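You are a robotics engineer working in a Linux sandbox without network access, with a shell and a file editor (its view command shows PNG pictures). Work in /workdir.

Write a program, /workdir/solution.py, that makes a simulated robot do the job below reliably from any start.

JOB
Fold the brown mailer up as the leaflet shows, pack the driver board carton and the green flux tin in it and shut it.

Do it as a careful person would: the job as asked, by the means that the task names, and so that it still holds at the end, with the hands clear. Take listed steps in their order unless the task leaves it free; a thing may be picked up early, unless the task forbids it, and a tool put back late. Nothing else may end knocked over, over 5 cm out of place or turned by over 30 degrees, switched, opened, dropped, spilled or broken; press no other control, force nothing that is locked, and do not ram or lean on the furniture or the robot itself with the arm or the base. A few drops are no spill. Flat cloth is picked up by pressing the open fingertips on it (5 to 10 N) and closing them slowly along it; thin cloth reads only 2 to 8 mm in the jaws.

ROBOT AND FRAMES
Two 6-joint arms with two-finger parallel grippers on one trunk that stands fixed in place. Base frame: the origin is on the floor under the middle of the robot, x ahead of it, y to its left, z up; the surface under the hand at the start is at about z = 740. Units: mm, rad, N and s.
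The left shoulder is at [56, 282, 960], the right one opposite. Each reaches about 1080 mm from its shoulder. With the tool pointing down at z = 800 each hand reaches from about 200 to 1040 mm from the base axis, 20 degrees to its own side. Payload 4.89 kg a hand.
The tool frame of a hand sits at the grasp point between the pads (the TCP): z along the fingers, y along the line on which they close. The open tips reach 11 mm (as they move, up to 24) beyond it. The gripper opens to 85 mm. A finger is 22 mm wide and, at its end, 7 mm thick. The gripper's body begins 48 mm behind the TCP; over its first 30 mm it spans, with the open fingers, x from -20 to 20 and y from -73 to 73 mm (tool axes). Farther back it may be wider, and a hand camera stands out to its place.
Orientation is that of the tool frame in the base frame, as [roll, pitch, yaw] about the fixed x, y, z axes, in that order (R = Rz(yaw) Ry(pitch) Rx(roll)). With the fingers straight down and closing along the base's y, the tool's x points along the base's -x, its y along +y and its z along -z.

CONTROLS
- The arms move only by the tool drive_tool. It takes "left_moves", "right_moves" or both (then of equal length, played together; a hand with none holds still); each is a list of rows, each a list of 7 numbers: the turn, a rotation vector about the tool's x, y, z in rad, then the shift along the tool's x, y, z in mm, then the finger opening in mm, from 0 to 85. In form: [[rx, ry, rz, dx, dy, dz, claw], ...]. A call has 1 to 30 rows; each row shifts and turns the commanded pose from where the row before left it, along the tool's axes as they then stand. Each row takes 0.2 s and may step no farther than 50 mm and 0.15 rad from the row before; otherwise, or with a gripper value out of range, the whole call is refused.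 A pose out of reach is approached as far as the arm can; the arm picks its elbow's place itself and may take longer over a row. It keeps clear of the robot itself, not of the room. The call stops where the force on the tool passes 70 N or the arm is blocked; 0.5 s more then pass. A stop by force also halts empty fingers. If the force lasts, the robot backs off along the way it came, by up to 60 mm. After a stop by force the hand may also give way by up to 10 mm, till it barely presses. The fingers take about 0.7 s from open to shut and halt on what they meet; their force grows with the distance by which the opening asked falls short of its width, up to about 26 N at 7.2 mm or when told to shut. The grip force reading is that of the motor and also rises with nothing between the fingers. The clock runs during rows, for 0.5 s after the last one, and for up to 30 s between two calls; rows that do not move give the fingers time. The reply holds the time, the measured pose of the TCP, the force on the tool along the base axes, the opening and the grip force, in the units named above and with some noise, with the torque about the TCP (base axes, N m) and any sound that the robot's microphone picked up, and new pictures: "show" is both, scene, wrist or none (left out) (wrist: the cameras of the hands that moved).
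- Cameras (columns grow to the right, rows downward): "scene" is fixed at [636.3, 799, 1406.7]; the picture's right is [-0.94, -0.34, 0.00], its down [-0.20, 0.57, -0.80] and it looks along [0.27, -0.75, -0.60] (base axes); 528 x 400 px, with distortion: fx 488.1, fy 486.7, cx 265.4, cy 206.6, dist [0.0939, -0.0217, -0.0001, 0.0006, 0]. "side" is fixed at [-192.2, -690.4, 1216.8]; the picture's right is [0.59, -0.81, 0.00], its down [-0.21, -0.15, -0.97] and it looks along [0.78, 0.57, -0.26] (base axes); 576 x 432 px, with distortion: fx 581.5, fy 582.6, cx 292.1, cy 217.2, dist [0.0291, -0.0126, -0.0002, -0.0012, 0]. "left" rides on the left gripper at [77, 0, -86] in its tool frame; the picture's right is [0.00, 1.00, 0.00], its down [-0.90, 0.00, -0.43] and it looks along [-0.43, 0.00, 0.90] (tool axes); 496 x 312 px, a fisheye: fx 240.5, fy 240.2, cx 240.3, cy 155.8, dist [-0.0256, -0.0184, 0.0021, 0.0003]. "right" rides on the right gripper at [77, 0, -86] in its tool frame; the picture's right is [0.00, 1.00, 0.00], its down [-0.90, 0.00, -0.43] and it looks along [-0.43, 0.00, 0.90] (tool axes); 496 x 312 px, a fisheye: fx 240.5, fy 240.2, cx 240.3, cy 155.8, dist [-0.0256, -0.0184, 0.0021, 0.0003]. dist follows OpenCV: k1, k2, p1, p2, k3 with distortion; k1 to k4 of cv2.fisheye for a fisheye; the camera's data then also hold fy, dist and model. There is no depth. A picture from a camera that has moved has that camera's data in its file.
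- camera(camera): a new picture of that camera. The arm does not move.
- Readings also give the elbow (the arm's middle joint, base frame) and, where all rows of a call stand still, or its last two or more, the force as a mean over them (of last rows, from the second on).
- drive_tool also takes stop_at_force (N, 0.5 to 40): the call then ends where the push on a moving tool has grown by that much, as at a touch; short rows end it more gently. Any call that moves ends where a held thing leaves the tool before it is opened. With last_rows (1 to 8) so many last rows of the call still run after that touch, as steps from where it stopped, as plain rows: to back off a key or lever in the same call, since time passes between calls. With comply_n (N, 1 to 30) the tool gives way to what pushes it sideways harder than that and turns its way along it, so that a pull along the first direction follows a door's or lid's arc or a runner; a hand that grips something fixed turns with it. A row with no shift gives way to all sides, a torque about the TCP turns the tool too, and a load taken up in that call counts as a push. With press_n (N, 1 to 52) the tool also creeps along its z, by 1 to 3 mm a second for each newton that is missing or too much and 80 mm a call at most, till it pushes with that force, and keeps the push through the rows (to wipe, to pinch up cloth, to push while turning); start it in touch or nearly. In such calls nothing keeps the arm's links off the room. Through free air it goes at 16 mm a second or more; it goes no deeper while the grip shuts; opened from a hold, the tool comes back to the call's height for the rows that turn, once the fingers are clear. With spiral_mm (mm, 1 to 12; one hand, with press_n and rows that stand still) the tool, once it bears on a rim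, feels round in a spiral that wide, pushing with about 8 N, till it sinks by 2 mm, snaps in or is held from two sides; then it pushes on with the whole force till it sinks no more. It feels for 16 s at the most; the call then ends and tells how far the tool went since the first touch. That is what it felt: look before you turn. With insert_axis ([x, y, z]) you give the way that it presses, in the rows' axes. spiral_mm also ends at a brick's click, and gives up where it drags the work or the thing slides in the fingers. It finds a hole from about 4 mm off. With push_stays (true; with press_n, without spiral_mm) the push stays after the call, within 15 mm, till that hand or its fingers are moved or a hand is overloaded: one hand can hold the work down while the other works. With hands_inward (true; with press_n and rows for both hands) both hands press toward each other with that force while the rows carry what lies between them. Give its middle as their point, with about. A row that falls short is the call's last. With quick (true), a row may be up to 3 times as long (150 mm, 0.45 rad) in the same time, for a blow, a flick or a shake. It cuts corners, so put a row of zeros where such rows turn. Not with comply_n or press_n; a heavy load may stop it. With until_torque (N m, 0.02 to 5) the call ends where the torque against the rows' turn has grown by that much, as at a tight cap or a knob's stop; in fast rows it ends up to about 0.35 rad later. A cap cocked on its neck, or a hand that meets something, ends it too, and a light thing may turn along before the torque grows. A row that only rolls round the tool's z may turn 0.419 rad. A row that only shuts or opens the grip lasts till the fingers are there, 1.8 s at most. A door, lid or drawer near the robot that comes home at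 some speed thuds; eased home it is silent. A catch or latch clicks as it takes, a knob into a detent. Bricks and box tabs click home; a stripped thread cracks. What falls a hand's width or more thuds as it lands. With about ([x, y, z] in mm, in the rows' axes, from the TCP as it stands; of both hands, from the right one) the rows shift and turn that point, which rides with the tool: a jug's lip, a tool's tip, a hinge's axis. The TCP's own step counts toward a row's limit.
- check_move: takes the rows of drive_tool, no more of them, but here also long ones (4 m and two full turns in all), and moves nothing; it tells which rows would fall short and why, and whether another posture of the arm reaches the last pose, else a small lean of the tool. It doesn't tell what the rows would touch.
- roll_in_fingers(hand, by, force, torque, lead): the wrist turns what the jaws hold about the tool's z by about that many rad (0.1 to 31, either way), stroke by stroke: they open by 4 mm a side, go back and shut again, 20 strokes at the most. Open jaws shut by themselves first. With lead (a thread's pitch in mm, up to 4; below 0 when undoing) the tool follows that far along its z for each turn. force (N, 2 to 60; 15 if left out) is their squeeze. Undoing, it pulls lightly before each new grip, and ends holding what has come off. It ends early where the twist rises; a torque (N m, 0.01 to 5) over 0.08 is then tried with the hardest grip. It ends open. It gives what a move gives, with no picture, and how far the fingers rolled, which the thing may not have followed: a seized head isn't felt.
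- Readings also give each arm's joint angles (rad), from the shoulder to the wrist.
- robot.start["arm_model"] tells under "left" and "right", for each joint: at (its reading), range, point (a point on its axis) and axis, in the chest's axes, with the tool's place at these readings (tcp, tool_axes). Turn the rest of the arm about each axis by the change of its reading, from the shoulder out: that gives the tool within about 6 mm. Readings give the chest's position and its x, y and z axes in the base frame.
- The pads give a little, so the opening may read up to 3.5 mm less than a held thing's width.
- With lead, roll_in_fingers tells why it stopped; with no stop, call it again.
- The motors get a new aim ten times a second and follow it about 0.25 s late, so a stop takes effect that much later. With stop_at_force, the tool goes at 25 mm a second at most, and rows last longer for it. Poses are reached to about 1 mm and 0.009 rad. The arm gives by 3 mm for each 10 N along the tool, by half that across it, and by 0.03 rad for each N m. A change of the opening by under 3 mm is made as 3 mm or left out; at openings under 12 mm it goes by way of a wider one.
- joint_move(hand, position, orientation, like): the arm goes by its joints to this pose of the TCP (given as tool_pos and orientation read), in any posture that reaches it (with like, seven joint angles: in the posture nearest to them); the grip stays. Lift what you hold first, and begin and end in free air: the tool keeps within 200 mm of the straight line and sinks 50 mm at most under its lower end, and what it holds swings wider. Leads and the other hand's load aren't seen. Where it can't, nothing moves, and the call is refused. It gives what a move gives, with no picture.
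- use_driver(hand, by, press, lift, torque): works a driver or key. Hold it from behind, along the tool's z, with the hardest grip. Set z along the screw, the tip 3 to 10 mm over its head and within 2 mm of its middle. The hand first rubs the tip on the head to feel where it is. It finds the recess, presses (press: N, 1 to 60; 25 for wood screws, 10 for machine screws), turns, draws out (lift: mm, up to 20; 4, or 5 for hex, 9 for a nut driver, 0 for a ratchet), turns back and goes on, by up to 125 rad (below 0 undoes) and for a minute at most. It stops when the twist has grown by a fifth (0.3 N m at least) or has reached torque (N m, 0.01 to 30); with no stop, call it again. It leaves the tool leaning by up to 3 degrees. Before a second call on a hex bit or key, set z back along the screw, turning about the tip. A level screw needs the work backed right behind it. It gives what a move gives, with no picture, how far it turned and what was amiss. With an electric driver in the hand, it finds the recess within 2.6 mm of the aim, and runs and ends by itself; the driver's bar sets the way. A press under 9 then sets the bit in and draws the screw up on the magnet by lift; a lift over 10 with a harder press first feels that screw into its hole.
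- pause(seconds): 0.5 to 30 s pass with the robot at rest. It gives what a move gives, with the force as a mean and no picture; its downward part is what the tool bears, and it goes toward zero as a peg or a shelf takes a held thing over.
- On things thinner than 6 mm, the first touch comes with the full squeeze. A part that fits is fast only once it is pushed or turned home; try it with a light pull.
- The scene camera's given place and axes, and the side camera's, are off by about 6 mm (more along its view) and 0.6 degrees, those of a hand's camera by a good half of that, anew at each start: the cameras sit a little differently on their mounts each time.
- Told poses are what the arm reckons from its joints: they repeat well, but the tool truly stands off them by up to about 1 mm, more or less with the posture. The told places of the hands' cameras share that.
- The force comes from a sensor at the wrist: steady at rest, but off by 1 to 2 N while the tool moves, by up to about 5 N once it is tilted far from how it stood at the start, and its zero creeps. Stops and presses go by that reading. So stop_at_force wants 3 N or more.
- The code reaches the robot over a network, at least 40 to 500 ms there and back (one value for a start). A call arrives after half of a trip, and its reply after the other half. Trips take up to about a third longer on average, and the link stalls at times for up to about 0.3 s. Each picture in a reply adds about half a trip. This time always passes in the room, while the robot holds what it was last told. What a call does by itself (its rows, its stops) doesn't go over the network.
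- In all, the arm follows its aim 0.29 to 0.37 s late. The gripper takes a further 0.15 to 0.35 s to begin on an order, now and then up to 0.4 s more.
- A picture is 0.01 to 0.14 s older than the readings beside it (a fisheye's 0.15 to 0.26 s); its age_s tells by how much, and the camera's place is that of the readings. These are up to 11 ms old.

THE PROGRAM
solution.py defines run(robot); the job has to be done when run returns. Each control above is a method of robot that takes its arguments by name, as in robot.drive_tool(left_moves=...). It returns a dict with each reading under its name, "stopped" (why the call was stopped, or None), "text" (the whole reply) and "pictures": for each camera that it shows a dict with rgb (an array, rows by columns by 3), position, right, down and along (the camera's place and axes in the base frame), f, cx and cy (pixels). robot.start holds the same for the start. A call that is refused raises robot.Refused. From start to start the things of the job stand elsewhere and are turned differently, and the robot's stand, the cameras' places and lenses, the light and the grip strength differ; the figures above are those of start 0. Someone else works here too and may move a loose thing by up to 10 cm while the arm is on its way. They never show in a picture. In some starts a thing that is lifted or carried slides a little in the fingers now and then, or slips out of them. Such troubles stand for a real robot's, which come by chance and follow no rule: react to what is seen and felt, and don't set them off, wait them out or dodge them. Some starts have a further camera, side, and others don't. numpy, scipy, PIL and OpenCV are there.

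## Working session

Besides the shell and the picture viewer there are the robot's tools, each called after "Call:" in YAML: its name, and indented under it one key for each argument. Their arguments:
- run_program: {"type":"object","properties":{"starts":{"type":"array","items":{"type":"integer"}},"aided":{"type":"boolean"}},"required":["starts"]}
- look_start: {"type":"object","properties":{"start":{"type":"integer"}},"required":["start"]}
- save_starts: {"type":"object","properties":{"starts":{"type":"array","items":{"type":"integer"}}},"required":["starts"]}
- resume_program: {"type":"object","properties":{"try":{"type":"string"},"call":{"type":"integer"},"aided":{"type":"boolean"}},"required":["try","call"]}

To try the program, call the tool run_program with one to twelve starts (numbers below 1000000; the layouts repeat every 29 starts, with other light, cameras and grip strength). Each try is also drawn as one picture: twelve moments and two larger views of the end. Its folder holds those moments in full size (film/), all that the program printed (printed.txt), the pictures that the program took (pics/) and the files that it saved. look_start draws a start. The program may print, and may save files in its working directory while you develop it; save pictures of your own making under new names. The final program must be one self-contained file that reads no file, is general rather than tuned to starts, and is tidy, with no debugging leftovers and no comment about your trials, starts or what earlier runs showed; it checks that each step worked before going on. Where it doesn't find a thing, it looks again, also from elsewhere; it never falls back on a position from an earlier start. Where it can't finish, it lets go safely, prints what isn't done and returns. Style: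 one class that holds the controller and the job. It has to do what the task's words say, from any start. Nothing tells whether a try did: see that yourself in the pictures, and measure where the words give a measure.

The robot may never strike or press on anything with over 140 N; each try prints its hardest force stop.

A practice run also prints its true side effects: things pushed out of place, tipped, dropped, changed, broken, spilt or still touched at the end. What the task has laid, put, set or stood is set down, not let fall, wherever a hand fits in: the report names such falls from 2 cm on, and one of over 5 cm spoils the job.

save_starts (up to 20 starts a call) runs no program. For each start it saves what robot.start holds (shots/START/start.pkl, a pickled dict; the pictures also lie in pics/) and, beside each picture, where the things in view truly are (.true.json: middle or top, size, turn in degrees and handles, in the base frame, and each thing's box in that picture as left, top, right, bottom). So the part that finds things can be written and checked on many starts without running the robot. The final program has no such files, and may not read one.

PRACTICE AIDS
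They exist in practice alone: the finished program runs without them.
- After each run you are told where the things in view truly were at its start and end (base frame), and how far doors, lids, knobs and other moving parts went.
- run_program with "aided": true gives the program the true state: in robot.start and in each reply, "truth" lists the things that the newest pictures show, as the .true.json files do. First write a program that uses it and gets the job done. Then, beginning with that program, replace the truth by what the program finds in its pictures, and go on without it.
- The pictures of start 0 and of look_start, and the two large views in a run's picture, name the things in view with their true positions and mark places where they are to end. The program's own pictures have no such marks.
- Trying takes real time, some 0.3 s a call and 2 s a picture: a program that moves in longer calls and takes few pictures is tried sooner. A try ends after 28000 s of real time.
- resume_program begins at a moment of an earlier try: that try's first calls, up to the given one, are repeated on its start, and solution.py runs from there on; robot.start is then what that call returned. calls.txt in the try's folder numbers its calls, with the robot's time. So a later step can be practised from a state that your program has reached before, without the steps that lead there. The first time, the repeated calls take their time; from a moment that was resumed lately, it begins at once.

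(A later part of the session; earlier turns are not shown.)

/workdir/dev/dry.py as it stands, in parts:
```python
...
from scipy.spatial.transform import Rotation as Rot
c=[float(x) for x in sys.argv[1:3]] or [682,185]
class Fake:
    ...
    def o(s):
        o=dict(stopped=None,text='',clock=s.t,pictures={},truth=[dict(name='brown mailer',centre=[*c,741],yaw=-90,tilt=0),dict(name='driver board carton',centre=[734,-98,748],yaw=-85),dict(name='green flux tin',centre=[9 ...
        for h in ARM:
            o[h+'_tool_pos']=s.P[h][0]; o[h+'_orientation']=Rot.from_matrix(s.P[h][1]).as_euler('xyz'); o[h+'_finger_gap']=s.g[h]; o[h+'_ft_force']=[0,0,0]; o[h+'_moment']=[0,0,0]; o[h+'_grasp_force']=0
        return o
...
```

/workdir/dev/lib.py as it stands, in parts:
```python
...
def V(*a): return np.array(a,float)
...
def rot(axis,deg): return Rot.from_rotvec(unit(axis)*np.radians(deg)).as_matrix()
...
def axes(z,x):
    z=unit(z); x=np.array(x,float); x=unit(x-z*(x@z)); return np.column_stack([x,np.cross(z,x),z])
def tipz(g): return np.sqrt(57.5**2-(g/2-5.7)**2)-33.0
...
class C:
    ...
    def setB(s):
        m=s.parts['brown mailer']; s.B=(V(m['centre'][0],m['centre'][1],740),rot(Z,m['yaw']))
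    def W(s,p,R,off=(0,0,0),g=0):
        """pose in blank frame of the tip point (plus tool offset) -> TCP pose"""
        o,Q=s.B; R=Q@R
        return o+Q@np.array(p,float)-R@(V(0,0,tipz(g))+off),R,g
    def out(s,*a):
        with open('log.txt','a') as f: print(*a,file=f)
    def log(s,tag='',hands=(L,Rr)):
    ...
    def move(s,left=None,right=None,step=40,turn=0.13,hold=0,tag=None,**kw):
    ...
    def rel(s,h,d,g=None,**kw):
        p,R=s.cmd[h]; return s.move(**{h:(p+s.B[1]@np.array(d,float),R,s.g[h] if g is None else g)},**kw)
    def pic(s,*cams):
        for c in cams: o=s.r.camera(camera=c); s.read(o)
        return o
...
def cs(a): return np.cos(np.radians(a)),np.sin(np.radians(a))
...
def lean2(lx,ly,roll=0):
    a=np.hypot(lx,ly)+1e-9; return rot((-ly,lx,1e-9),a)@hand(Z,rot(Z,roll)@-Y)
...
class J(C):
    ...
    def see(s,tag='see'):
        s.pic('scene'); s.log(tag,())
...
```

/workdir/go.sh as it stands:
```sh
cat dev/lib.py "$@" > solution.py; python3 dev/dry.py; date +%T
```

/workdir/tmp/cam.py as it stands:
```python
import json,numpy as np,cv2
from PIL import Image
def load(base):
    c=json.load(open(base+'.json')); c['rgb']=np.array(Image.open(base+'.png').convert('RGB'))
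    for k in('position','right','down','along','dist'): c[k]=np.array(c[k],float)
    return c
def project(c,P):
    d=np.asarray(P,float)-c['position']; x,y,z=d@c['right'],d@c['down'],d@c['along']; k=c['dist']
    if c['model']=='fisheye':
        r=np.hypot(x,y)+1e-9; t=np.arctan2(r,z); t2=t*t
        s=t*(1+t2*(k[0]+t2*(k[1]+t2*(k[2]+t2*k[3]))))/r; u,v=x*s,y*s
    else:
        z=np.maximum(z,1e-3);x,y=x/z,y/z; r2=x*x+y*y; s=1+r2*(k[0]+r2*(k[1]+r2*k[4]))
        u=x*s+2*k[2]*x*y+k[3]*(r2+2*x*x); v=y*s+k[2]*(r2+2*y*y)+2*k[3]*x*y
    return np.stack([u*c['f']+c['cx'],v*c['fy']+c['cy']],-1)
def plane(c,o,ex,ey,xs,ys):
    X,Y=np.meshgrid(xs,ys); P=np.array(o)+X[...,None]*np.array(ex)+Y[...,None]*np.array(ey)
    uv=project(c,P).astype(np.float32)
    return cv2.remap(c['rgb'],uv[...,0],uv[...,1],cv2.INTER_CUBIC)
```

```bash
cd /workdir; python3 - <<'E'
import json
T=json.load(open('tmp/truth.json'))
print(type(T)); k=list(T)[0] if isinstance(T,dict) else 0
print(json.dumps(T[k],indent=0)[:3000])
E
cat tmp/t4.py; ls shots/3 shots/3/pics; for r in 014 017 018 019 020; do echo; echo == $r; cat runs/${r}_start3/log.txt | cut -c1-220 | head -40; done
```

```text
<class 'dict'>
{
"brown mailer": {
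"name": "brown mailer",
"centre": [
824.0,
223.0,
741.0
],
"size": [
186.0,
113.0,
3.0
],
"yaw": 135.0,
"tilt": 0,
"foot_top_z": [
740.0,
743.0
],
"box": [
199,
250,
278,
269
]
},
"driver board carton": {
"name": "driver board carton",
"centre": [
660.0,
-75.0,
748.0
],
"size": [
78.0,
48.0,
17.0
],
"yaw": 8.0,
"tilt": 0,
"foot_top_z": [
740.0,
757.0
],
"box": [
276,
294,
316,
322
]
},
"brown mailer inside": {
"name": "brown mailer inside",
"top": [
821.0,
220.0,
743.0
],
"size": [
142.0,
86.0
],
"yaw": 135.0
},
"green flux tin": {
"name": "green flux tin",
"centre": [
816.0,
-208.0,
748.0
],
"size": [
51.0,
51.0,
17.0
],
"yaw": -89.0,
"tilt": 0,
"foot_top_z": [
740.0,
757.0
],
"box": [
381,
289,
407,
302
]
},
"duster": {
"name": "duster",
"centre": [
699.0,
-276.0,
757.0
],
"corners": [
[
603.0,
-310.0,
762.0
],
[
662.0,
-360.0,
741.0
],
[
799.0,
-281.0,
746.0
],
[
765.0,
-186.0,
741.0
]
],
"top_z": 786.0,
"own_corners": [
[
765.0,
-186.0,
741.0
],
[
799.0,
-281.0,
746.0
],
[
630.0,
-288.0,
749.0
],
[
645.0,
-199.0,
741.0
]
],
"lies_open": 0.25,
"box": [
347,
297,
440,
354
]
},
"brown mailer right back ear": {
"name": "brown mailer right back ear",
"centre": [
683.0,
244.0,
741.0
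],
"handles": [
[
672.0,
260.0,
741.0
]
],
"moves": "turns",
"axis": [
0.7,
0.71,
0.0
],
"pivot": [
699.0,
225.0,
741.0
],
"now": 0.0,
"shut_open": [
90.0,
0.0
],
"box": [
177,
269,
201,
279
]
},
"brown mailer right lid wing": {
"name": "brown mailer right lid wing",
"centre": [
630.0,
174.0,
741.0
],
"handles": [
[
608.0,
180.0,
741.0
]
],
"moves": "turns",
"axis": [
0.7,
0.71,
0.0
],
"pivot": [
647.0,
161.0,
741.0
],
"now": 0.0,
"shut_open": [
90.0,
0.0
],
"box": [
181,
278,
205,
296
]
},
"brown mailer right inner wall": {
"name": "brown mailer right inner wall",
"centre": [
691.0,
354.0,
741.0
],
"handles": [
[
676.0,
369.0,
741.0
]
],
"moves": "turns",
"axis": [
0.7,
0.71,
0.0
],
"pivot": [
711.0,
334.0,
741.0
],
"now": 0.0,
"shut_open": [
90.0,
0.0
],
"box": [
145,
255,
172,
272
]
},
"brown mailer right wall top": {
"name": "brown mailer right wall top",
"centre": [
714.0,
332.0,
741.0
],
"moves": "turns",
"axis": [
0.7,
0.71,
0.0
],
"pivot": [
716.0,
329.0,
741.0
],
"now": 0.0,
"shut_open": [
90.0,
0.0
],
"box": [
170,
255,
175,
271
]
},
"brown mailer right outer wall": {
"name": "brown mailer right outer wall",
"centre": [
737.0,
309.0,
741.0
],
"moves": "turns",
"axis": [
0.7,
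0.71,
0.0
],
"pivot": [
757.0,
288.0,
741.0
],
"now": -0.0,
"shut_open": [
90.0,
0.0
],
"box": [
173,
254,
199,
272
]
},
"green wax stick": {
"name": "green wax stick",
"centre": [
890.0,
-240.0,
775.0
],
"size": [
27.0,
27.0,
70.0
],
"yaw": -90.0,
"tilt": 0,
"foot_top_z": [
740.0,
810.0
],
"box": [
418,
260,
432,
296
]
},
"blue polishing block": {
"name": "blue polishing block",
"centre": [
890.0,
-310.0,
766.0
],
"size": [
22.0,
40.0,
52.0
],
"yaw": -90.0,
"tilt": 0,
"foot_top_z": [
740.0,
792.0
],
"box": [
448,
273,
466,
306
]
},
"brown mailer lid": {
"name": "brown 
import json,numpy as np,cv2,sys
sys.path.insert(0,'dev'); sys.path.insert(0,'tmp')
from geo import PAN,rot,Z
import cam
T=json.load(open('tmp/truth.json')); tiles=[]
xs=np.arange(1200,500,-3.); ys=np.arange(600,-400,-3.)
for s in range(29):
    d=T[str(s)]; ims=[cam.plane(cam.load(f'shots/{s}/pics/000_{h}'),(0,0,740),(0,1,0),(1,0,0),ys,xs) for h in('left','right')]
    im=np.where((ys>0)[None,:,None],ims[0],ims[1]).copy(); px=lambda x,y:(int((600-y)/3),int((1200-x)/3))
    m=d['brown mailer']; e=d.get('duster',{'centre':[724]})['centre'][0]-109
    Q=rot(Z,-90)
    for n,p in PAN.items():
        P=np.c_[p[3],np.zeros(len(p[3]))]@Q.T+[e+43,195,0]; cv2.polylines(im,[np.int32([px(*q[:2]) for q in P])],True,(255,0,255),1)
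    for n in('green flux tin','driver board carton'): cv2.circle(im,px(*d[n]['centre'][:2]),12,(255,0,0),1)
    cv2.putText(im,f"{s} {m['yaw']:.0f}",(3,16),0,0.55,(255,255,0),2); tiles.append(im)
tiles.append(tiles[0]*0)
cv2.imwrite('tmp/m.png',np.vstack([np.hstack(tiles[i*6:i*6+6]) for i in range(5)])[...,::-1])
shots/3:
pics
start.pkl

shots/3/pics:
000_left.json
000_left.png
000_left.true.json
000_right.json
000_right.png
000_right.true.json
000_scene.json
000_scene.png
000_scene.true.json
000_side.json
000_side.png
000_side.true.json

== 014
[press] 26s LF(2 2 0) R(-0.6 9.4 2.6)g0F(1.3 -5.0 17.0) |box(0 0 1)0 
[slide] 27s LF(1 2 0) R(-0.6 24.1 2.7)g0F(0.2 -3.5 13.1) |box(-2 12 1)0 
[see] 28s LF(1 2 0) RF(-2 0 -1) |box(-2 12 2)0 
[FAR pre] 34s L(-113.3 224.9 80.9)g0e(-12 -20 65)F(1.7 2.6 0.5) R(16.4 -101.3 65.0)g0e(7 -5 51)F(0.7 -2.3 -0.8) |box(0 0 2)0 

== 017
[slid] 53s L(-16.0 37.3 42.8)g0F(1.4 2.7 2.2) RF(2 -4 24) |box(0 0 1)0 bw=123 fw=-2 l=1 tf=1
[see] 53s LF(1 3 2) RF(2 -4 24) |box(0 0 1)0 bw=123 fw=-2 l=1 tf=1
   NOTE heard: thud
[out] 56s LF(2 1 -1) R(25.7 -141.4 -29.3)g0F(0.2 -2.9 -1.6) heard=thud |box(-204 -206 -672)-119 t148 
[152] 58s L(-15.4 20.7 28.6)g0F(0.9 1.3 0.3) RF(-0 -3 -1) |box(-268 -200 -685)-112 t151 
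[see] 58s LF(1 1 0) RF(-0 -3 -1) |box(-268 -200 -685)-112 t151 
[press] 59s L(-15.4 20.5 10.8)g0F(0.6 1.1 0.0) RF(0 -3 -1) |box(-268 -200 -685)-112 t151 
[see] 59s LF(1 1 0) RF(0 -3 -1) |box(-268 -200 -685)-112 t151 
[held] 64s L(-15.4 20.5 2.6)g0e(0 0 -8)F(0.9 -2.6 16.1) R(25.9 -141.7 -29.0)g0F(0.1 -2.8 -1.1) |box(-268 -200 -685)-112 t151 
[see] 64s LF(1 -3 16) RF(0 -3 -1) |box(-268 -200 -685)-112 t151 
[back] 67s LF(2 2 -1) RF(1 -3 -2) |box(-268 -200 -685)-112 t151 
[FAR pre] 69s L(-267.4 127.1 153.0)g0e(-173 150 -19)F(-2.0 2.1 -1.4) R(-100.6 121.7 -27.2)g0e(-106 236 -3)F(1.9 3.8 -0.6) |box(0 0 -685)0 t151 

== 018
[pre] 35s L(-100.1 241.6 16.5)g0F(1.8 3.3 0.5) R(30.8 -94.5 16.2)g0F(-0.0 -2.3 -1.8) |box(0 0 2)0 
[seesaw] 37s LF(2 3 1) R(30.4 -95.3 -6.9)g0F(0.7 -2.4 -0.3) |box(1 -5 17)0 t20 bw=-1 fw=-2
[under] 38s L(-57.3 243.5 17.3)g0F(1.7 3.2 0.8) RF(0 -3 -1) |box(1 -6 17)0 t20 bw=-1 fw=-2
[press] 43s LF(1 3 -0) R(76.5 -22.9 12.1)g0F(1.7 -1.2 20.3) |box(1 -2 1)-1 bw=9 fw=-2 l=7
[90] 48s L(-57.9 73.6 192.2)g0F(1.7 4.1 0.2) RF(1 -3 25) |box(2 -1 1)-2 bw=83 fw=-2 l=9 tf=2
[slid] 53s L(35.0 37.8 43.5)g0F(1.7 2.7 2.1) RF(0 -3 25) |box(2 -1 1)-2 bw=120 fw=-2 l=1 tf=1
[152] 55s L(34.7 24.4 33.2)g0e(-0 3 4)F(1.3 9.5 5.0) RF(1 -3 25) |box(2 -2 1)-1 bw=140 fw=-1 lbe=-10 l=1 rbe=-10 tf=1
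[see] 55s LF(1 9 5) RF(1 -3 25) |box(2 -2 1)-1 bw=141 fw=-1 lbe=-11 l=1 rbe=-11 tf=1
[up] 56s LF(0 3 6) R(75.7 -22.6 13.3)g0F(0.6 -2.3 -2.3) |box(2 -4 1)-1 bw=142 fw=-1 lbe=-13 l=1 rbe=-13 tf=1
[out] 58s LF(1 3 6) R(41.0 -140.3 -19.4)g0F(0.9 -2.7 -1.4) |box(2 -4 1)-1 bw=141 fw=-1 lbe=-12 l=1 rbe=-12 tf=1
[press] 60s L(35.2 24.1 26.9)g0F(1.4 4.1 20.0) RF(1 -3 -1) |box(2 -4 1)-1 bw=145 fw=-1 lbe=-16 l=1 rbe=-16 tf=1
[see] 60s LF(1 4 20) RF(1 -3 -1) |box(2 -4 1)-1 bw=145 fw=-1 lbe=-17 l=1 rbe=-17 tf=1
[held] 64s L(34.9 24.3 20.4)g0e(-0 0 -6)F(1.1 1.5 27.6) R(40.4 -140.1 -19.7)g0F(0.4 -3.0 -1.2) |box(1 -4 1)-1 bw=153 fw=-1 lbe=-43 l=1 rbe=-43 tf=1
[see] 64s LF(1 1 28) RF(0 -3 -1) |box(1 -4 1)-1 bw=153 fw=-1 lbe=-44 l=1 rbe=-44 tf=1
[FAR None] 67s L(35.2 95.4 90.0)g0e(0 -2 -22)F(2.6 2.1 -0.9) R(40.1 -139.6 -19.9)g0F(0.8 -2.9 -1.5) |box(1 -5 1)-1 bw=90 fw=-1 lbe=-21 rbe=-21 tf=1

== 019
[pre] 73s L(-100.3 -20.0 170.6)g0F(-1.4 0.2 0.9) R(40.5 -99.2 -24.9)g0F(0.1 -3.4 -2.2) |box(0 0 1)0 bw=90 fw=-1 lbe=-21 tf=1
[press] 77s L(-35.0 30.9 6.6)g0F(-1.6 -3.4 19.1) RF(0 -4 -2) |box(0 0 1)0 bw=89 fw=-1 lbe=-21 rbe=-21
[146] 81s LF(-0 -0 25) R(40.2 -28.4 35.6)g0e(0 -2 3)F(-1.7 -5.5 2.3) |box(1 3 1)1 bw=87 fw=136 lbe=-21 lfe=-3 rbe=-21 rfe=-3
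[see] 81s LF(-0 -0 25) RF(-2 -6 2) |box(1 3 1)1 bw=87 fw=137 lbe=-21 lfe=-4 rbe=-21 rfe=-4
[held] 89s LF(1 2 0) R(39.9 -17.0 26.6)g0e(0 1 9)F(-1.7 -1.8 11.1) |box(1 12 1)3 bw=86 fw=146 lbe=-21 lfe=-20 rbe=-20 rfe=-20
[see] 89s LF(1 2 0) RF(-2 -2 11) |box(1 12 1)3 bw=86 fw=146 lbe=-21 lfe=-20 rbe=-20 rfe=-20
[front] 92s LF(1 2 0) RF(-0 -2 -1) |box(0 24 1)6 fw=85 lbe=-21 lfe=-6 rfe=-6 tf=1
[press] 95s L(-29.7 -0.5 6.1)g0F(1.9 -2.1 21.9) RF(-1 -2 -1) |box(0 1 1)0 bw=85 fw=84 lbe=-21 lfe=-6 rbe=-20 rfe=-6
[pre] 100s LF(3 -3 25) R(114.4 -97.2 15.8)g0F(-2.2 0.3 -1.7) |box(0 1 1)0 bw=85 fw=84 lbe=-20 lfe=-6 rfe=-6
[152] 106s LF(2 -2 24) R(63.7 -28.5 15.6)g0F(-1.6 2.3 -0.7) |box(0 1 1)0 bw=85 fw=82 lbe=-20 lfe=-6 rbe=-20 rfe=148
[see] 106s LF(2 -2 24) RF(-2 2 -1) |box(0 1 1)0 bw=85 fw=82 lbe=-20 lfe=-6 rbe=-20 rfe=148
[ear] 109s LF(2 -1 24) RF(-2 2 -1) |box(-1 1 1)0 bw=85 fw=81 lbe=-20 lfe=-6 rfe=83
[pre] 112s LF(2 -1 24) R(115.5 95.4 16.1)g0F(-2.8 1.7 -1.8) |box(-1 1 1)0 bw=85 fw=81 lbe=-20 lfe=-6 rbe=-20
[152] 118s LF(2 -1 24) R(63.5 27.5 16.0)g0F(-2.8 0.5 -1.1) |box(-1 1 1)0 bw=85 fw=81 lbe=-20 lfe=-6 rbe=147 rfe=83
[see] 118s LF(2 -1 24) RF(-3 0 -1) |box(-1 1 1)0 bw=85 fw=81 lbe=-20 lfe=-6 rbe=147 rfe=83
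[ear] 120s LF(2 -1 24) RF(-3 1 -2) |box(-1 1 1)0 bw=84 fw=81 lbe=-20 lfe=-6 rbe=82

== 020
[around] 127s L(-29.9 -59.6 30.4)g50F(0.6 0.8 0.1) RF(-2 1 -2) |box(-3 -1 1)0 bw=84 fw=81 lbe=-20 lfe=-6 rbe=82 rfe=83
[pinch] 129s L(-30.3 -57.9 29.9)g3F(0.7 1.0 0.1) RF(-2 1 -2) |box(-3 -2 2)0 bw=83 fw=90 lbe=-20 lfe=-6 rbe=82 rfe=83
[see] 129s LF(1 1 0) RF(-2 1 -2) |box(-3 -2 2)0 bw=83 fw=90 lbe=-20 lfe=-6 rbe=82 rfe=83
[placed] 131s L(-30.2 -55.8 30.4)g3F(0.3 1.1 -0.1) RF(-2 1 -2) |box(-4 1 2)0 bw=82 fw=90 lbe=-20 lfe=-6 rbe=82 rfe=83
[see] 131s LF(0 1 -0) RF(-2 1 -2) |box(-4 1 2)0 bw=82 fw=90 lbe=-20 lfe=-6 rbe=82 rfe=83
[open] 133s L(-30.6 -56.5 29.7)g30F(0.5 1.2 -0.5) RF(-2 1 -2) |box(-4 0 1)0 bw=82 fw=85 lbe=-20 lfe=-6 rbe=82 rfe=83
[see] 136s LF(1 2 -0) RF(-3 1 -1) |box(-4 0 1)0 bw=82 fw=85 lbe=-20 lfe=-6 tf=1
[press] 141s L(-30.0 0.5 6.5)g0F(2.3 -1.4 19.3) RF(-3 -0 -1) |box(0 0 1)0 bw=82 fw=85 lbe=-20 lfe=-6 rbe=82 rfe=83
[pre] 143s LF(3 -3 26) R(239.0 -45.0 -28.4)g0F(-2.3 1.3 -1.5) |box(0 0 1)0 bw=82 fw=85 lbe=-20 lfe=-6 rfe=83
[60] 146s LF(3 -2 25) RF(-2 1 -2) |box(0 0 1)0 bw=82 fw=85 lbe=-20 lfe=-6 rfe=83 riw=6 row=52 rwt=7
[90] 150s LF(3 -1 25) R(105.3 -38.2 107.9)g0F(-1.1 0.1 -1.3) |box(0 1 1)0 bw=82 fw=83 lbe=-20 lfe=-6 rfe=88 riw=5 row=84 rwt=6
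[see] 150s LF(3 -1 25) RF(-1 0 -1) |box(0 1 1)0 bw=82 fw=83 lbe=-20 lfe=-6 rfe=88 riw=5 row=84 rwt=6
[r90] 153s LF(2 1 24) R(47.3 -25.9 65.9)g0F(-0.5 -1.4 2.9) |box(0 1 1)0 bw=82 fw=83 lbe=-20 lfe=-6 rbe=90 rfe=90 riw=18 row=90 rwt=70
[see] 153s LF(2 1 24) RF(-1 -1 3) |box(0 1 1)0 bw=82 fw=83 lbe=-20 lfe=-6 rbe=90 rfe=90 riw=18 row=90 rwt=70
[r140] 155s LF(3 1 24) R(52.1 -22.1 35.5)g0F(-1.3 0.0 2.2) |box(0 1 1)0 bw=83 fw=83 lbe=-20 lfe=-6 rbe=90 rfe=90 riw=59 row=90 rwt=80
[see] 155s LF(3 1 24) RF(-1 0 2) |box(0 1 1)0 bw=83 fw=83 lbe=-20 lfe=-6 rbe=90 rfe=90 riw=59 row=90 rwt=81
[r180] 157s LF(6 1 24) R(68.5 -22.2 21.7)g0e(-5 -0 4)F(-15.0 -0.3 4.7) |box(1 1 1)0 bw=84 fw=84 lbe=-20 lfe=-6 rbe=89 rfe=89 riw=85 row=89 rwt=82
[see] 157s LF(6 1 24) RF(-15 -0 5) |box(1 1 1)0 bw=84 fw=84 lbe=-20 lfe=-6 rbe=89 rfe=89 riw=86 row=89 rwt=82
[click] 159s LF(8 2 24) R(71.6 -22.1 22.1)g0e(-6 -0 4)F(-18.7 0.0 7.1) |box(2 1 1)0 bw=84 fw=84 lbe=-20 lfe=-6 rbe=89 rfe=89 riw=94 row=89 rwt=76
[see] 159s LF(8 2 24) RF(-19 0 7) |box(2 1 1)0 bw=84 fw=84 lbe=-20 lfe=-6 rbe=89 rfe=89 riw=95 row=89 rwt=76
[off] 161s LF(7 1 24) R(59.7 -21.8 17.0)g0F(0.1 -1.3 0.9) |box(2 1 1)0 bw=84 fw=84 lbe=-20 lfe=-6 rbe=89 rfe=89 riw=84 row=88 rwt=74
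[see] 161s LF(7 1 24) RF(0 -1 1) |box(2 1 1)0 bw=84 fw=84 lbe=-20 lfe=-6 rbe=89 rfe=89 riw=84 row=88 rwt=74
```

View /workdir/start0/pics/000_scene.png

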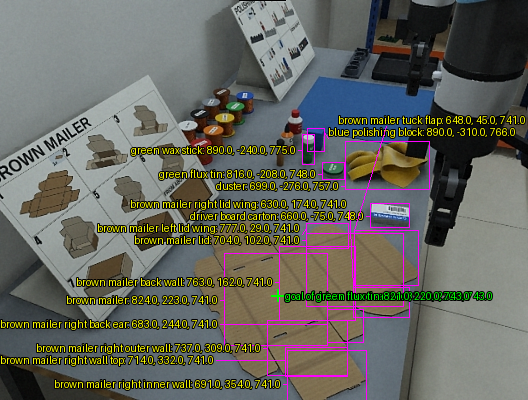

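```bash
cd /workdir; ls runs/030_start3 runs/030_start3/pics | head -30; python3 - <<'E'
import json,pickle,numpy as np
T=json.load(open('tmp/truth.json'))
for s in range(29):
    d=T[str(s)]; m=d['brown mailer']; st=pickle.load(open(f'shots/{s}/start.pkl','rb'))
    e=d.get('duster',{'centre':[0,0]})['centre']
    print(s,m['centre'][:2],m['yaw'],'dust',e[:2],'C',d['driver board carton']['centre'][:2],d['driver board carton']['yaw'],'T',d['green flux tin']['centre'][:2],'cam',np.round(st['pictures']['scene']['position']),'side' in st['pictures'],np.round(st['left_tool_pos']),np.round(st['right_tool_pos']))
print({k:(v if k!='rgb' else v.shape) for k,v in st['pictures']['left'].items()}); print(st.keys())
E
```

```text
runs/030_start3:
calls.txt
film
film.png
log.txt
pics
printed.txt
solution.py

runs/030_start3/pics:
242_scene.json
242_scene.png
243_scene.json
243_scene.png
249_scene.json
249_scene.png
253_scene.json
253_scene.png
255_scene.json
255_scene.png
257_scene.json
257_scene.png
259_scene.json
259_scene.png
261_scene.json
261_scene.png
263_scene.json
263_scene.png
265_scene.json
265_scene.png
0 [824.0, 223.0] 135.0 dust [699.0, -276.0] C [660.0, -75.0] 8.0 T [816.0, -208.0] cam [ 636.  799. 1407.] True [ 592.  270. 1026.] [ 667. -192. 1004.]
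1 [710.0, 229.0] -106.0 dust [699.0, -276.0] C [798.0, -104.0] 108.0 T [921.0, 0.0] cam [ 257.  646. 1343.] True [ 684.  361. 1067.] [ 553.  -94. 1040.]
2 [771.0, 81.0] -117.0 dust [750.0, -376.0] C [798.0, -213.0] 175.0 T [919.0, -271.0] cam [ 533.  838. 1726.] True [ 602.  258. 1062.] [ 684. -333. 1027.]
3 [785.0, 204.0] -89.0 dust [749.0, -226.0] C [734.0, -98.0] -85.0 T [921.0, -22.0] cam [ 569. -515. 1473.] True [ 539.  337. 1020.] [ 562. -213.  976.]
4 [805.0, 206.0] -146.0 dust [699.0, -276.0] C [703.0, -70.0] 106.0 T [880.0, -169.0] cam [ 403.  938. 1631.] True [ 588.  354. 1079.] [ 618. -168. 1058.]
5 [707.0, 183.0] -65.0 dust [699.0, -276.0] C [731.0, -139.0] 86.0 T [947.0, -32.0] cam [ 570.  728. 1442.] True [ 514.  326. 1007.] [ 532. -178.  993.]
6 [730.0, 256.0] -108.0 dust [699.0, -276.0] C [731.0, -113.0] 2.0 T [879.0, -75.0] cam [ 689.  812. 1464.] True [ 657.  462. 1056.] [ 546. -127.  994.]
7 [797.0, 158.0] -55.0 dust [699.0, -376.0] C [670.0, -90.0] -116.0 T [819.0, -199.0] cam [ 535.  778. 1343.] True [693. 329. 994.] [ 678. -190.  974.]
8 [770.0, 260.0] -118.0 dust [699.0, -276.0] C [930.0, -110.0] -118.0 T [720.0, -13.0] cam [ 512. -290. 1593.] True [ 679.  379. 1022.] [ 539. -153. 1058.]
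9 [754.0, 293.0] -96.0 dust [0, 0] C [935.0, 95.0] 23.0 T [1008.0, -11.0] cam [ 583.  780. 1634.] True [ 495.  418. 1043.] [ 426. -536. 1055.]
10 [851.0, 157.0] 74.0 dust [699.0, -326.0] C [685.0, -52.0] 135.0 T [949.0, -81.0] cam [ 458.  715. 1398.] True [ 503.  247. 1076.] [ 543. -140. 1068.]
11 [724.0, 96.0] -82.0 dust [749.0, -376.0] C [709.0, -199.0] 130.0 T [955.0, -103.0] cam [ 378.  803. 1764.] True [ 658.  256. 1080.] [ 658. -226. 1055.]
12 [777.0, 140.0] -97.0 dust [749.0, -326.0] C [794.0, -138.0] -176.0 T [654.0, -84.0] cam [ 676. -449. 1577.] True [ 695.  357. 1026.] [ 643. -189. 1064.]
13 [758.0, 60.0] -76.0 dust [750.0, -376.0] C [760.0, -244.0] -66.0 T [908.0, -137.0] cam [ 550.  580. 1454.] True [ 609.  188. 1068.] [ 720. -337.  979.]
14 [718.0, 197.0] -62.0 dust [699.0, -276.0] C [714.0, -55.0] 136.0 T [998.0, -37.0] cam [ 460.  767. 1363.] True [ 546.  348. 1058.] [ 540. -150. 1065.]
15 [746.0, 235.0] -114.0 dust [699.0, -276.0] C [638.0, -20.0] 72.0 T [747.0, -55.0] cam [ 241.  717. 1317.] True [ 545.  278. 1054.] [ 657. -123.  992.]
16 [738.0, 250.0] -104.0 dust [699.0, -226.0] C [661.0, -45.0] -84.0 T [810.0, 16.0] cam [ 542.  906. 1345.] True [ 546.  404. 1024.] [ 552.  -97. 1044.]
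17 [825.0, 279.0] -49.0 dust [749.0, -276.0] C [757.0, 52.0] -42.0 T [808.0, -137.0] cam [ 687.  729. 1552.] True [596. 397. 984.] [ 639. -159. 1041.]
18 [797.0, 234.0] -165.0 dust [749.0, -326.0] C [799.0, -185.0] -116.0 T [899.0, -158.0] cam [ 474. -499. 1452.] True [ 589.  302. 1070.] [ 537. -161. 1068.]
19 [783.0, 170.0] -156.0 dust [749.0, -276.0] C [713.0, -127.0] 137.0 T [641.0, -27.0] cam [ 612. -405. 1664.] True [668. 401. 973.] [ 531. -178. 1052.]
20 [810.0, 173.0] -14.0 dust [749.0, -226.0] C [762.0, -85.0] 136.0 T [905.0, -69.0] cam [ 334.  680. 1364.] True [ 676.  352. 1004.] [ 642. -257. 1075.]
21 [691.0, 151.0] -71.0 dust [699.0, -276.0] C [838.0, -108.0] 178.0 T [907.0, 15.0] cam [ 639. -482. 1491.] True [ 706.  336. 1010.] [ 532. -177. 1062.]
22 [887.0, 91.0] 92.0 dust [700.0, -326.0] C [703.0, -114.0] 145.0 T [824.0, -215.0] cam [ 231.  514. 1871.] True [ 666.  344. 1049.] [ 645. -295.  996.]
23 [756.0, 135.0] -72.0 dust [749.0, -426.0] C [724.0, -169.0] 91.0 T [974.0, -172.0] cam [ 657.  802. 1337.] True [ 516.  218. 1079.] [ 610. -189. 1053.]
24 [794.0, 308.0] -180.0 dust [699.0, -276.0] C [660.0, 24.0] 26.0 T [767.0, -57.0] cam [ 496. -732. 1652.] True [ 601.  470. 1080.] [ 554. -602.  982.]
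25 [754.0, 256.0] -106.0 dust [699.0, -276.0] C [650.0, -42.0] -7.0 T [859.0, 34.0] cam [ -13.  950. 1498.] True [ 701.  385. 1032.] [ 601.  -85. 1040.]
26 [788.0, 125.0] -64.0 dust [750.0, -326.0] C [713.0, -118.0] -162.0 T [852.0, -165.0] cam [ 417. -324. 1593.] True [ 508.  237. 1073.] [ 707. -300.  996.]
27 [738.0, 189.0] -105.0 dust [749.0, -326.0] C [728.0, -94.0] 177.0 T [829.0, -141.0] cam [ 461.  703. 1444.] True [ 515.  222. 1076.] [ 528. -187. 1023.]
28 [731.0, 262.0] 62.0 dust [700.0, -176.0] C [952.0, -17.0] -98.0 T [628.0, -53.0] cam [ 559.  893. 1440.] True [ 609.  448. 1051.] [ 621. -174. 1002.]
{'position': array([ 532.6,  449.2, 1137.9]), 'right': array([ 7.0e-04,  1.0e+00, -1.3e-03]), 'down': array([ 0.9023, -0.    ,  0.431 ]), 'along': array([ 0.431 , -0.0015, -0.9023]), 'f': 240.5, 'cx': 240.3, 'cy': 155.8, 'fy': 240.2, 'dist': array([-0.0256, -0.0184,  0.0021,  0.0003]), 'model': 'fisheye', 'age_s': 0.217, 'rgb': (312, 496, 3)}
dict_keys(['stopped', 'text', 'clock', 'left_tool_pos', 'left_orientation', 'left_ft_force', 'left_moment', 'left_finger_gap', 'left_grasp_force', 'left_joint angles', 'left_elbow', 'right_tool_pos', 'right_orientation', 'right_ft_force', 'right_moment', 'right_finger_gap', 'right_grasp_force', 'right_joint angles', 'right_elbow', 'chest position', 'chest axes', 'pictures', 'arm_model'])
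```

```bash
cd /workdir; cat > dev/e5.py <<'E'
import pickle
EDGE={824:590,710:590,771:640,785:640,805:590,707:590,730:590,797:590,770:590,754:640,851:590,724:640,777:640,758:640,718:590,746:590,738:590,825:640,783:640,810:640,691:590,887:590,756:640,794:590,788:640,731:590}
def eye(pos,at,head=0,g=85,a=13):
    R=axes(V(*at)-V(*pos),-V(*cs(head),0))@rot(Y,a); return V(*pos)-R@V(77,0,-86),R,g
def run(robot):
    s=J(robot); rec=[]
    def snap(tag,*cams):
        for c in cams:
            o=s.pic(c); rec.append(dict(tag=tag,cam=c,pic=o['pictures'][c],truth=o.get('truth'),o={k:v for k,v in o.items() if k.startswith(('left','right'))}))
        pickle.dump(rec,open('rec.pkl','wb'))
    t0=time.time()
    s.setB(); e=EDGE.get(round(s.B[0][0]),640); s.log('start')
    s.move(left=eye((590,210,1190),(670,200,740)),right=eye((590,-130,1170),(670,-110,740))); snap('near',L,Rr)
    s.move(left=eye((600,210,1190),(850,190,740)),right=eye((600,-130,1170),(850,-90,740))); snap('far',L,Rr)
    s.move(right=(V(520,-330,1020),lean2(0,0,-90),85))
    for it in range(2):
        s.setB(); o,Q=s.B; yaw=np.degrees(np.arctan2(Q[1,0],Q[0,0])); d=(-90-yaw+180)%360-180
        R=lean2(0,0,-d/2); R=rot(Z,-90-yaw)@lean2(0,0,0); R=Q.T@rot(Z,-90-d/2)@lean2(0,0)
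        c=V(0,30,0)
        at=lambda z:s.W(c+Z*z,R,g=85)
        s.move(left=[at(120),at(20),at(7)],tag='over')
        s.rel(L,[0,0,0],hold=2,press_n=14,push_stays=True,tag='press')
        z=(s.cmd[L][0]+s.cmd[L][1][:,2]*tipz(85))[2]-740
        def pose(m,y):
            s.B=(V(*m,740)-rot(Z,y)@V(0,52,0),rot(Z,y)); return at(z)
        m0=(o+Q@V(0,52,0))[:2]; hub=V(e+110,230); end=V(e+43+52,195)
        path=[pose(hub,yaw)]+[pose(hub,yaw+d*k) for k in np.linspace(0,1,13)[1:]] if abs(d)>30 else []
        path.append(pose(end,-90))
        s.move(left=path,step=15,turn=0.1,hold=2,press_n=14,push_stays=True,tag='drag')
        s.rel(L,[0,0,25]); s.rel(L,[0,0,100]); s.see('placed')
        m=V(e+95,195,740)
        views=[((-60,0,400),0),((0,-70,380),90),((0,70,380),-90),((-20,0,330),0)] if it==0 else [((-60,0,400),0)]
        for dp,hd in views:
            s.move(left=eye(m+dp,m,hd,g=0 if hd==0 and dp[2]==400 else 85)); snap(f'cal{it}',L)
        s.log('seen')
    s.out('real',time.time()-t0)
E
./go.sh dev/e5.py; cd /workdir; python3 dev/dry.py 851 157
```

```text
13:07:08Traceback (most recent call last):
  File "/workdir/dev/dry.py", line 34, in <module>
    os.chdir('/tmp'); r=Fake(); runpy.run_path('/workdir/solution.py')['run'](r); np.set_printoptions(precision=2); print('dry ok',r.n,'calls',round(r.t),'s')
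                                ~~~~~~~~~~~~~~~~~~~~~~~~~~~~~~~~~~~~~~~~~~~~~^^^
  File "/workdir/solution.py", line 256, in run
    s.move(left=eye((590,210,1190),(670,200,740)),right=eye((590,-130,1170),(670,-110,740))); snap('near',L,Rr)
                                                                                              ~~~~^^^^^^^^^^^^^
  File "/workdir/solution.py", line 252, in snap
    o=s.pic(c); rec.append(dict(tag=tag,cam=c,pic=o['pictures'][c],truth=o.get('truth'),o={k:v for k,v in o.items() if k.startswith(('left','right'))}))
                                                  ~~~~~~~~~~~~~^^^
KeyError: 'left'
Traceback (most recent call last):
  File "/workdir/dev/dry.py", line 34, in <module>
    os.chdir('/tmp'); r=Fake(); runpy.run_path('/workdir/solution.py')['run'](r); np.set_printoptions(precision=2); print('dry ok',r.n,'calls',round(r.t),'s')
                                ~~~~~~~~~~~~~~~~~~~~~~~~~~~~~~~~~~~~~~~~~~~~~^^^
  File "/workdir/solution.py", line 256, in run
    s.move(left=eye((590,210,1190),(670,200,740)),right=eye((590,-130,1170),(670,-110,740))); snap('near',L,Rr)
                                                                                              ~~~~^^^^^^^^^^^^^
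  File "/workdir/solution.py", line 252, in snap
    o=s.pic(c); rec.append(dict(tag=tag,cam=c,pic=o['pictures'][c],truth=o.get('truth'),o={k:v for k,v in o.items() if k.startswith(('left','right'))}))
                                                  ~~~~~~~~~~~~~^^^
KeyError: 'left'
```

```bash
cd /workdir; sed -i "s/pictures={},/pictures=dict(left=None,right=None,scene=None),/" dev/dry.py; sed -i "s/yaw=-90,tilt=0),dict(name='driver/yaw=c[2] if len(c)>2 else -90,tilt=0),dict(name='driver/; s/sys.argv\[1:3\]/sys.argv[1:4]/; s/centre=\[\*c,741\]/centre=[*c[:2],741]/" dev/dry.py; ./go.sh dev/e5.py; for a in "851 157 74" "887 91 92" "824 223 135" "794 308 -180"; do python3 dev/dry.py $a; done
```

```text
dry ok 18 calls 36 s
13:07:21
dry ok 20 calls 61 s
call 12 left BAD (10, 8, array([0.14, 0.38, 1.41, 1.84, 1.57, 3.05]), array([ 685.,  195., 1031.])) ['run:277', '<module>:34']
call 13 left BAD (0, 388, array([0.16, 0.43, 1.34, 1.75, 1.62, 3.05]), array([ 688.,  192., 1026.])) ['run:277', '<module>:34']
dry ok 20 calls 64 s
call 12 left BAD (10, 8, array([0.14, 0.38, 1.41, 1.84, 1.57, 3.05]), array([ 685.,  195., 1031.])) ['run:277', '<module>:34']
call 13 left BAD (0, 388, array([0.16, 0.43, 1.34, 1.75, 1.62, 3.05]), array([ 688.,  192., 1026.])) ['run:277', '<module>:34']
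dry ok 20 calls 54 s
dry ok 20 calls 52 s
```

```bash
cd /workdir; sed -i 's/((0,70,380),-90),((-20,0,330),0)\]/((-20,0,330),0),((0,70,380),-90)]/' dev/e5.py; ./go.sh dev/e5.py; for a in "851 157 74" "887 91 92" "824 223 135" "794 308 -180" "731 262 62" "810 173 -14"; do python3 dev/dry.py $a; done
```

```text
dry ok 18 calls 35 s
13:07:41
dry ok 20 calls 61 s
dry ok 20 calls 60 s
dry ok 20 calls 51 s
dry ok 20 calls 49 s
dry ok 20 calls 58 s
dry ok 20 calls 50 s
```

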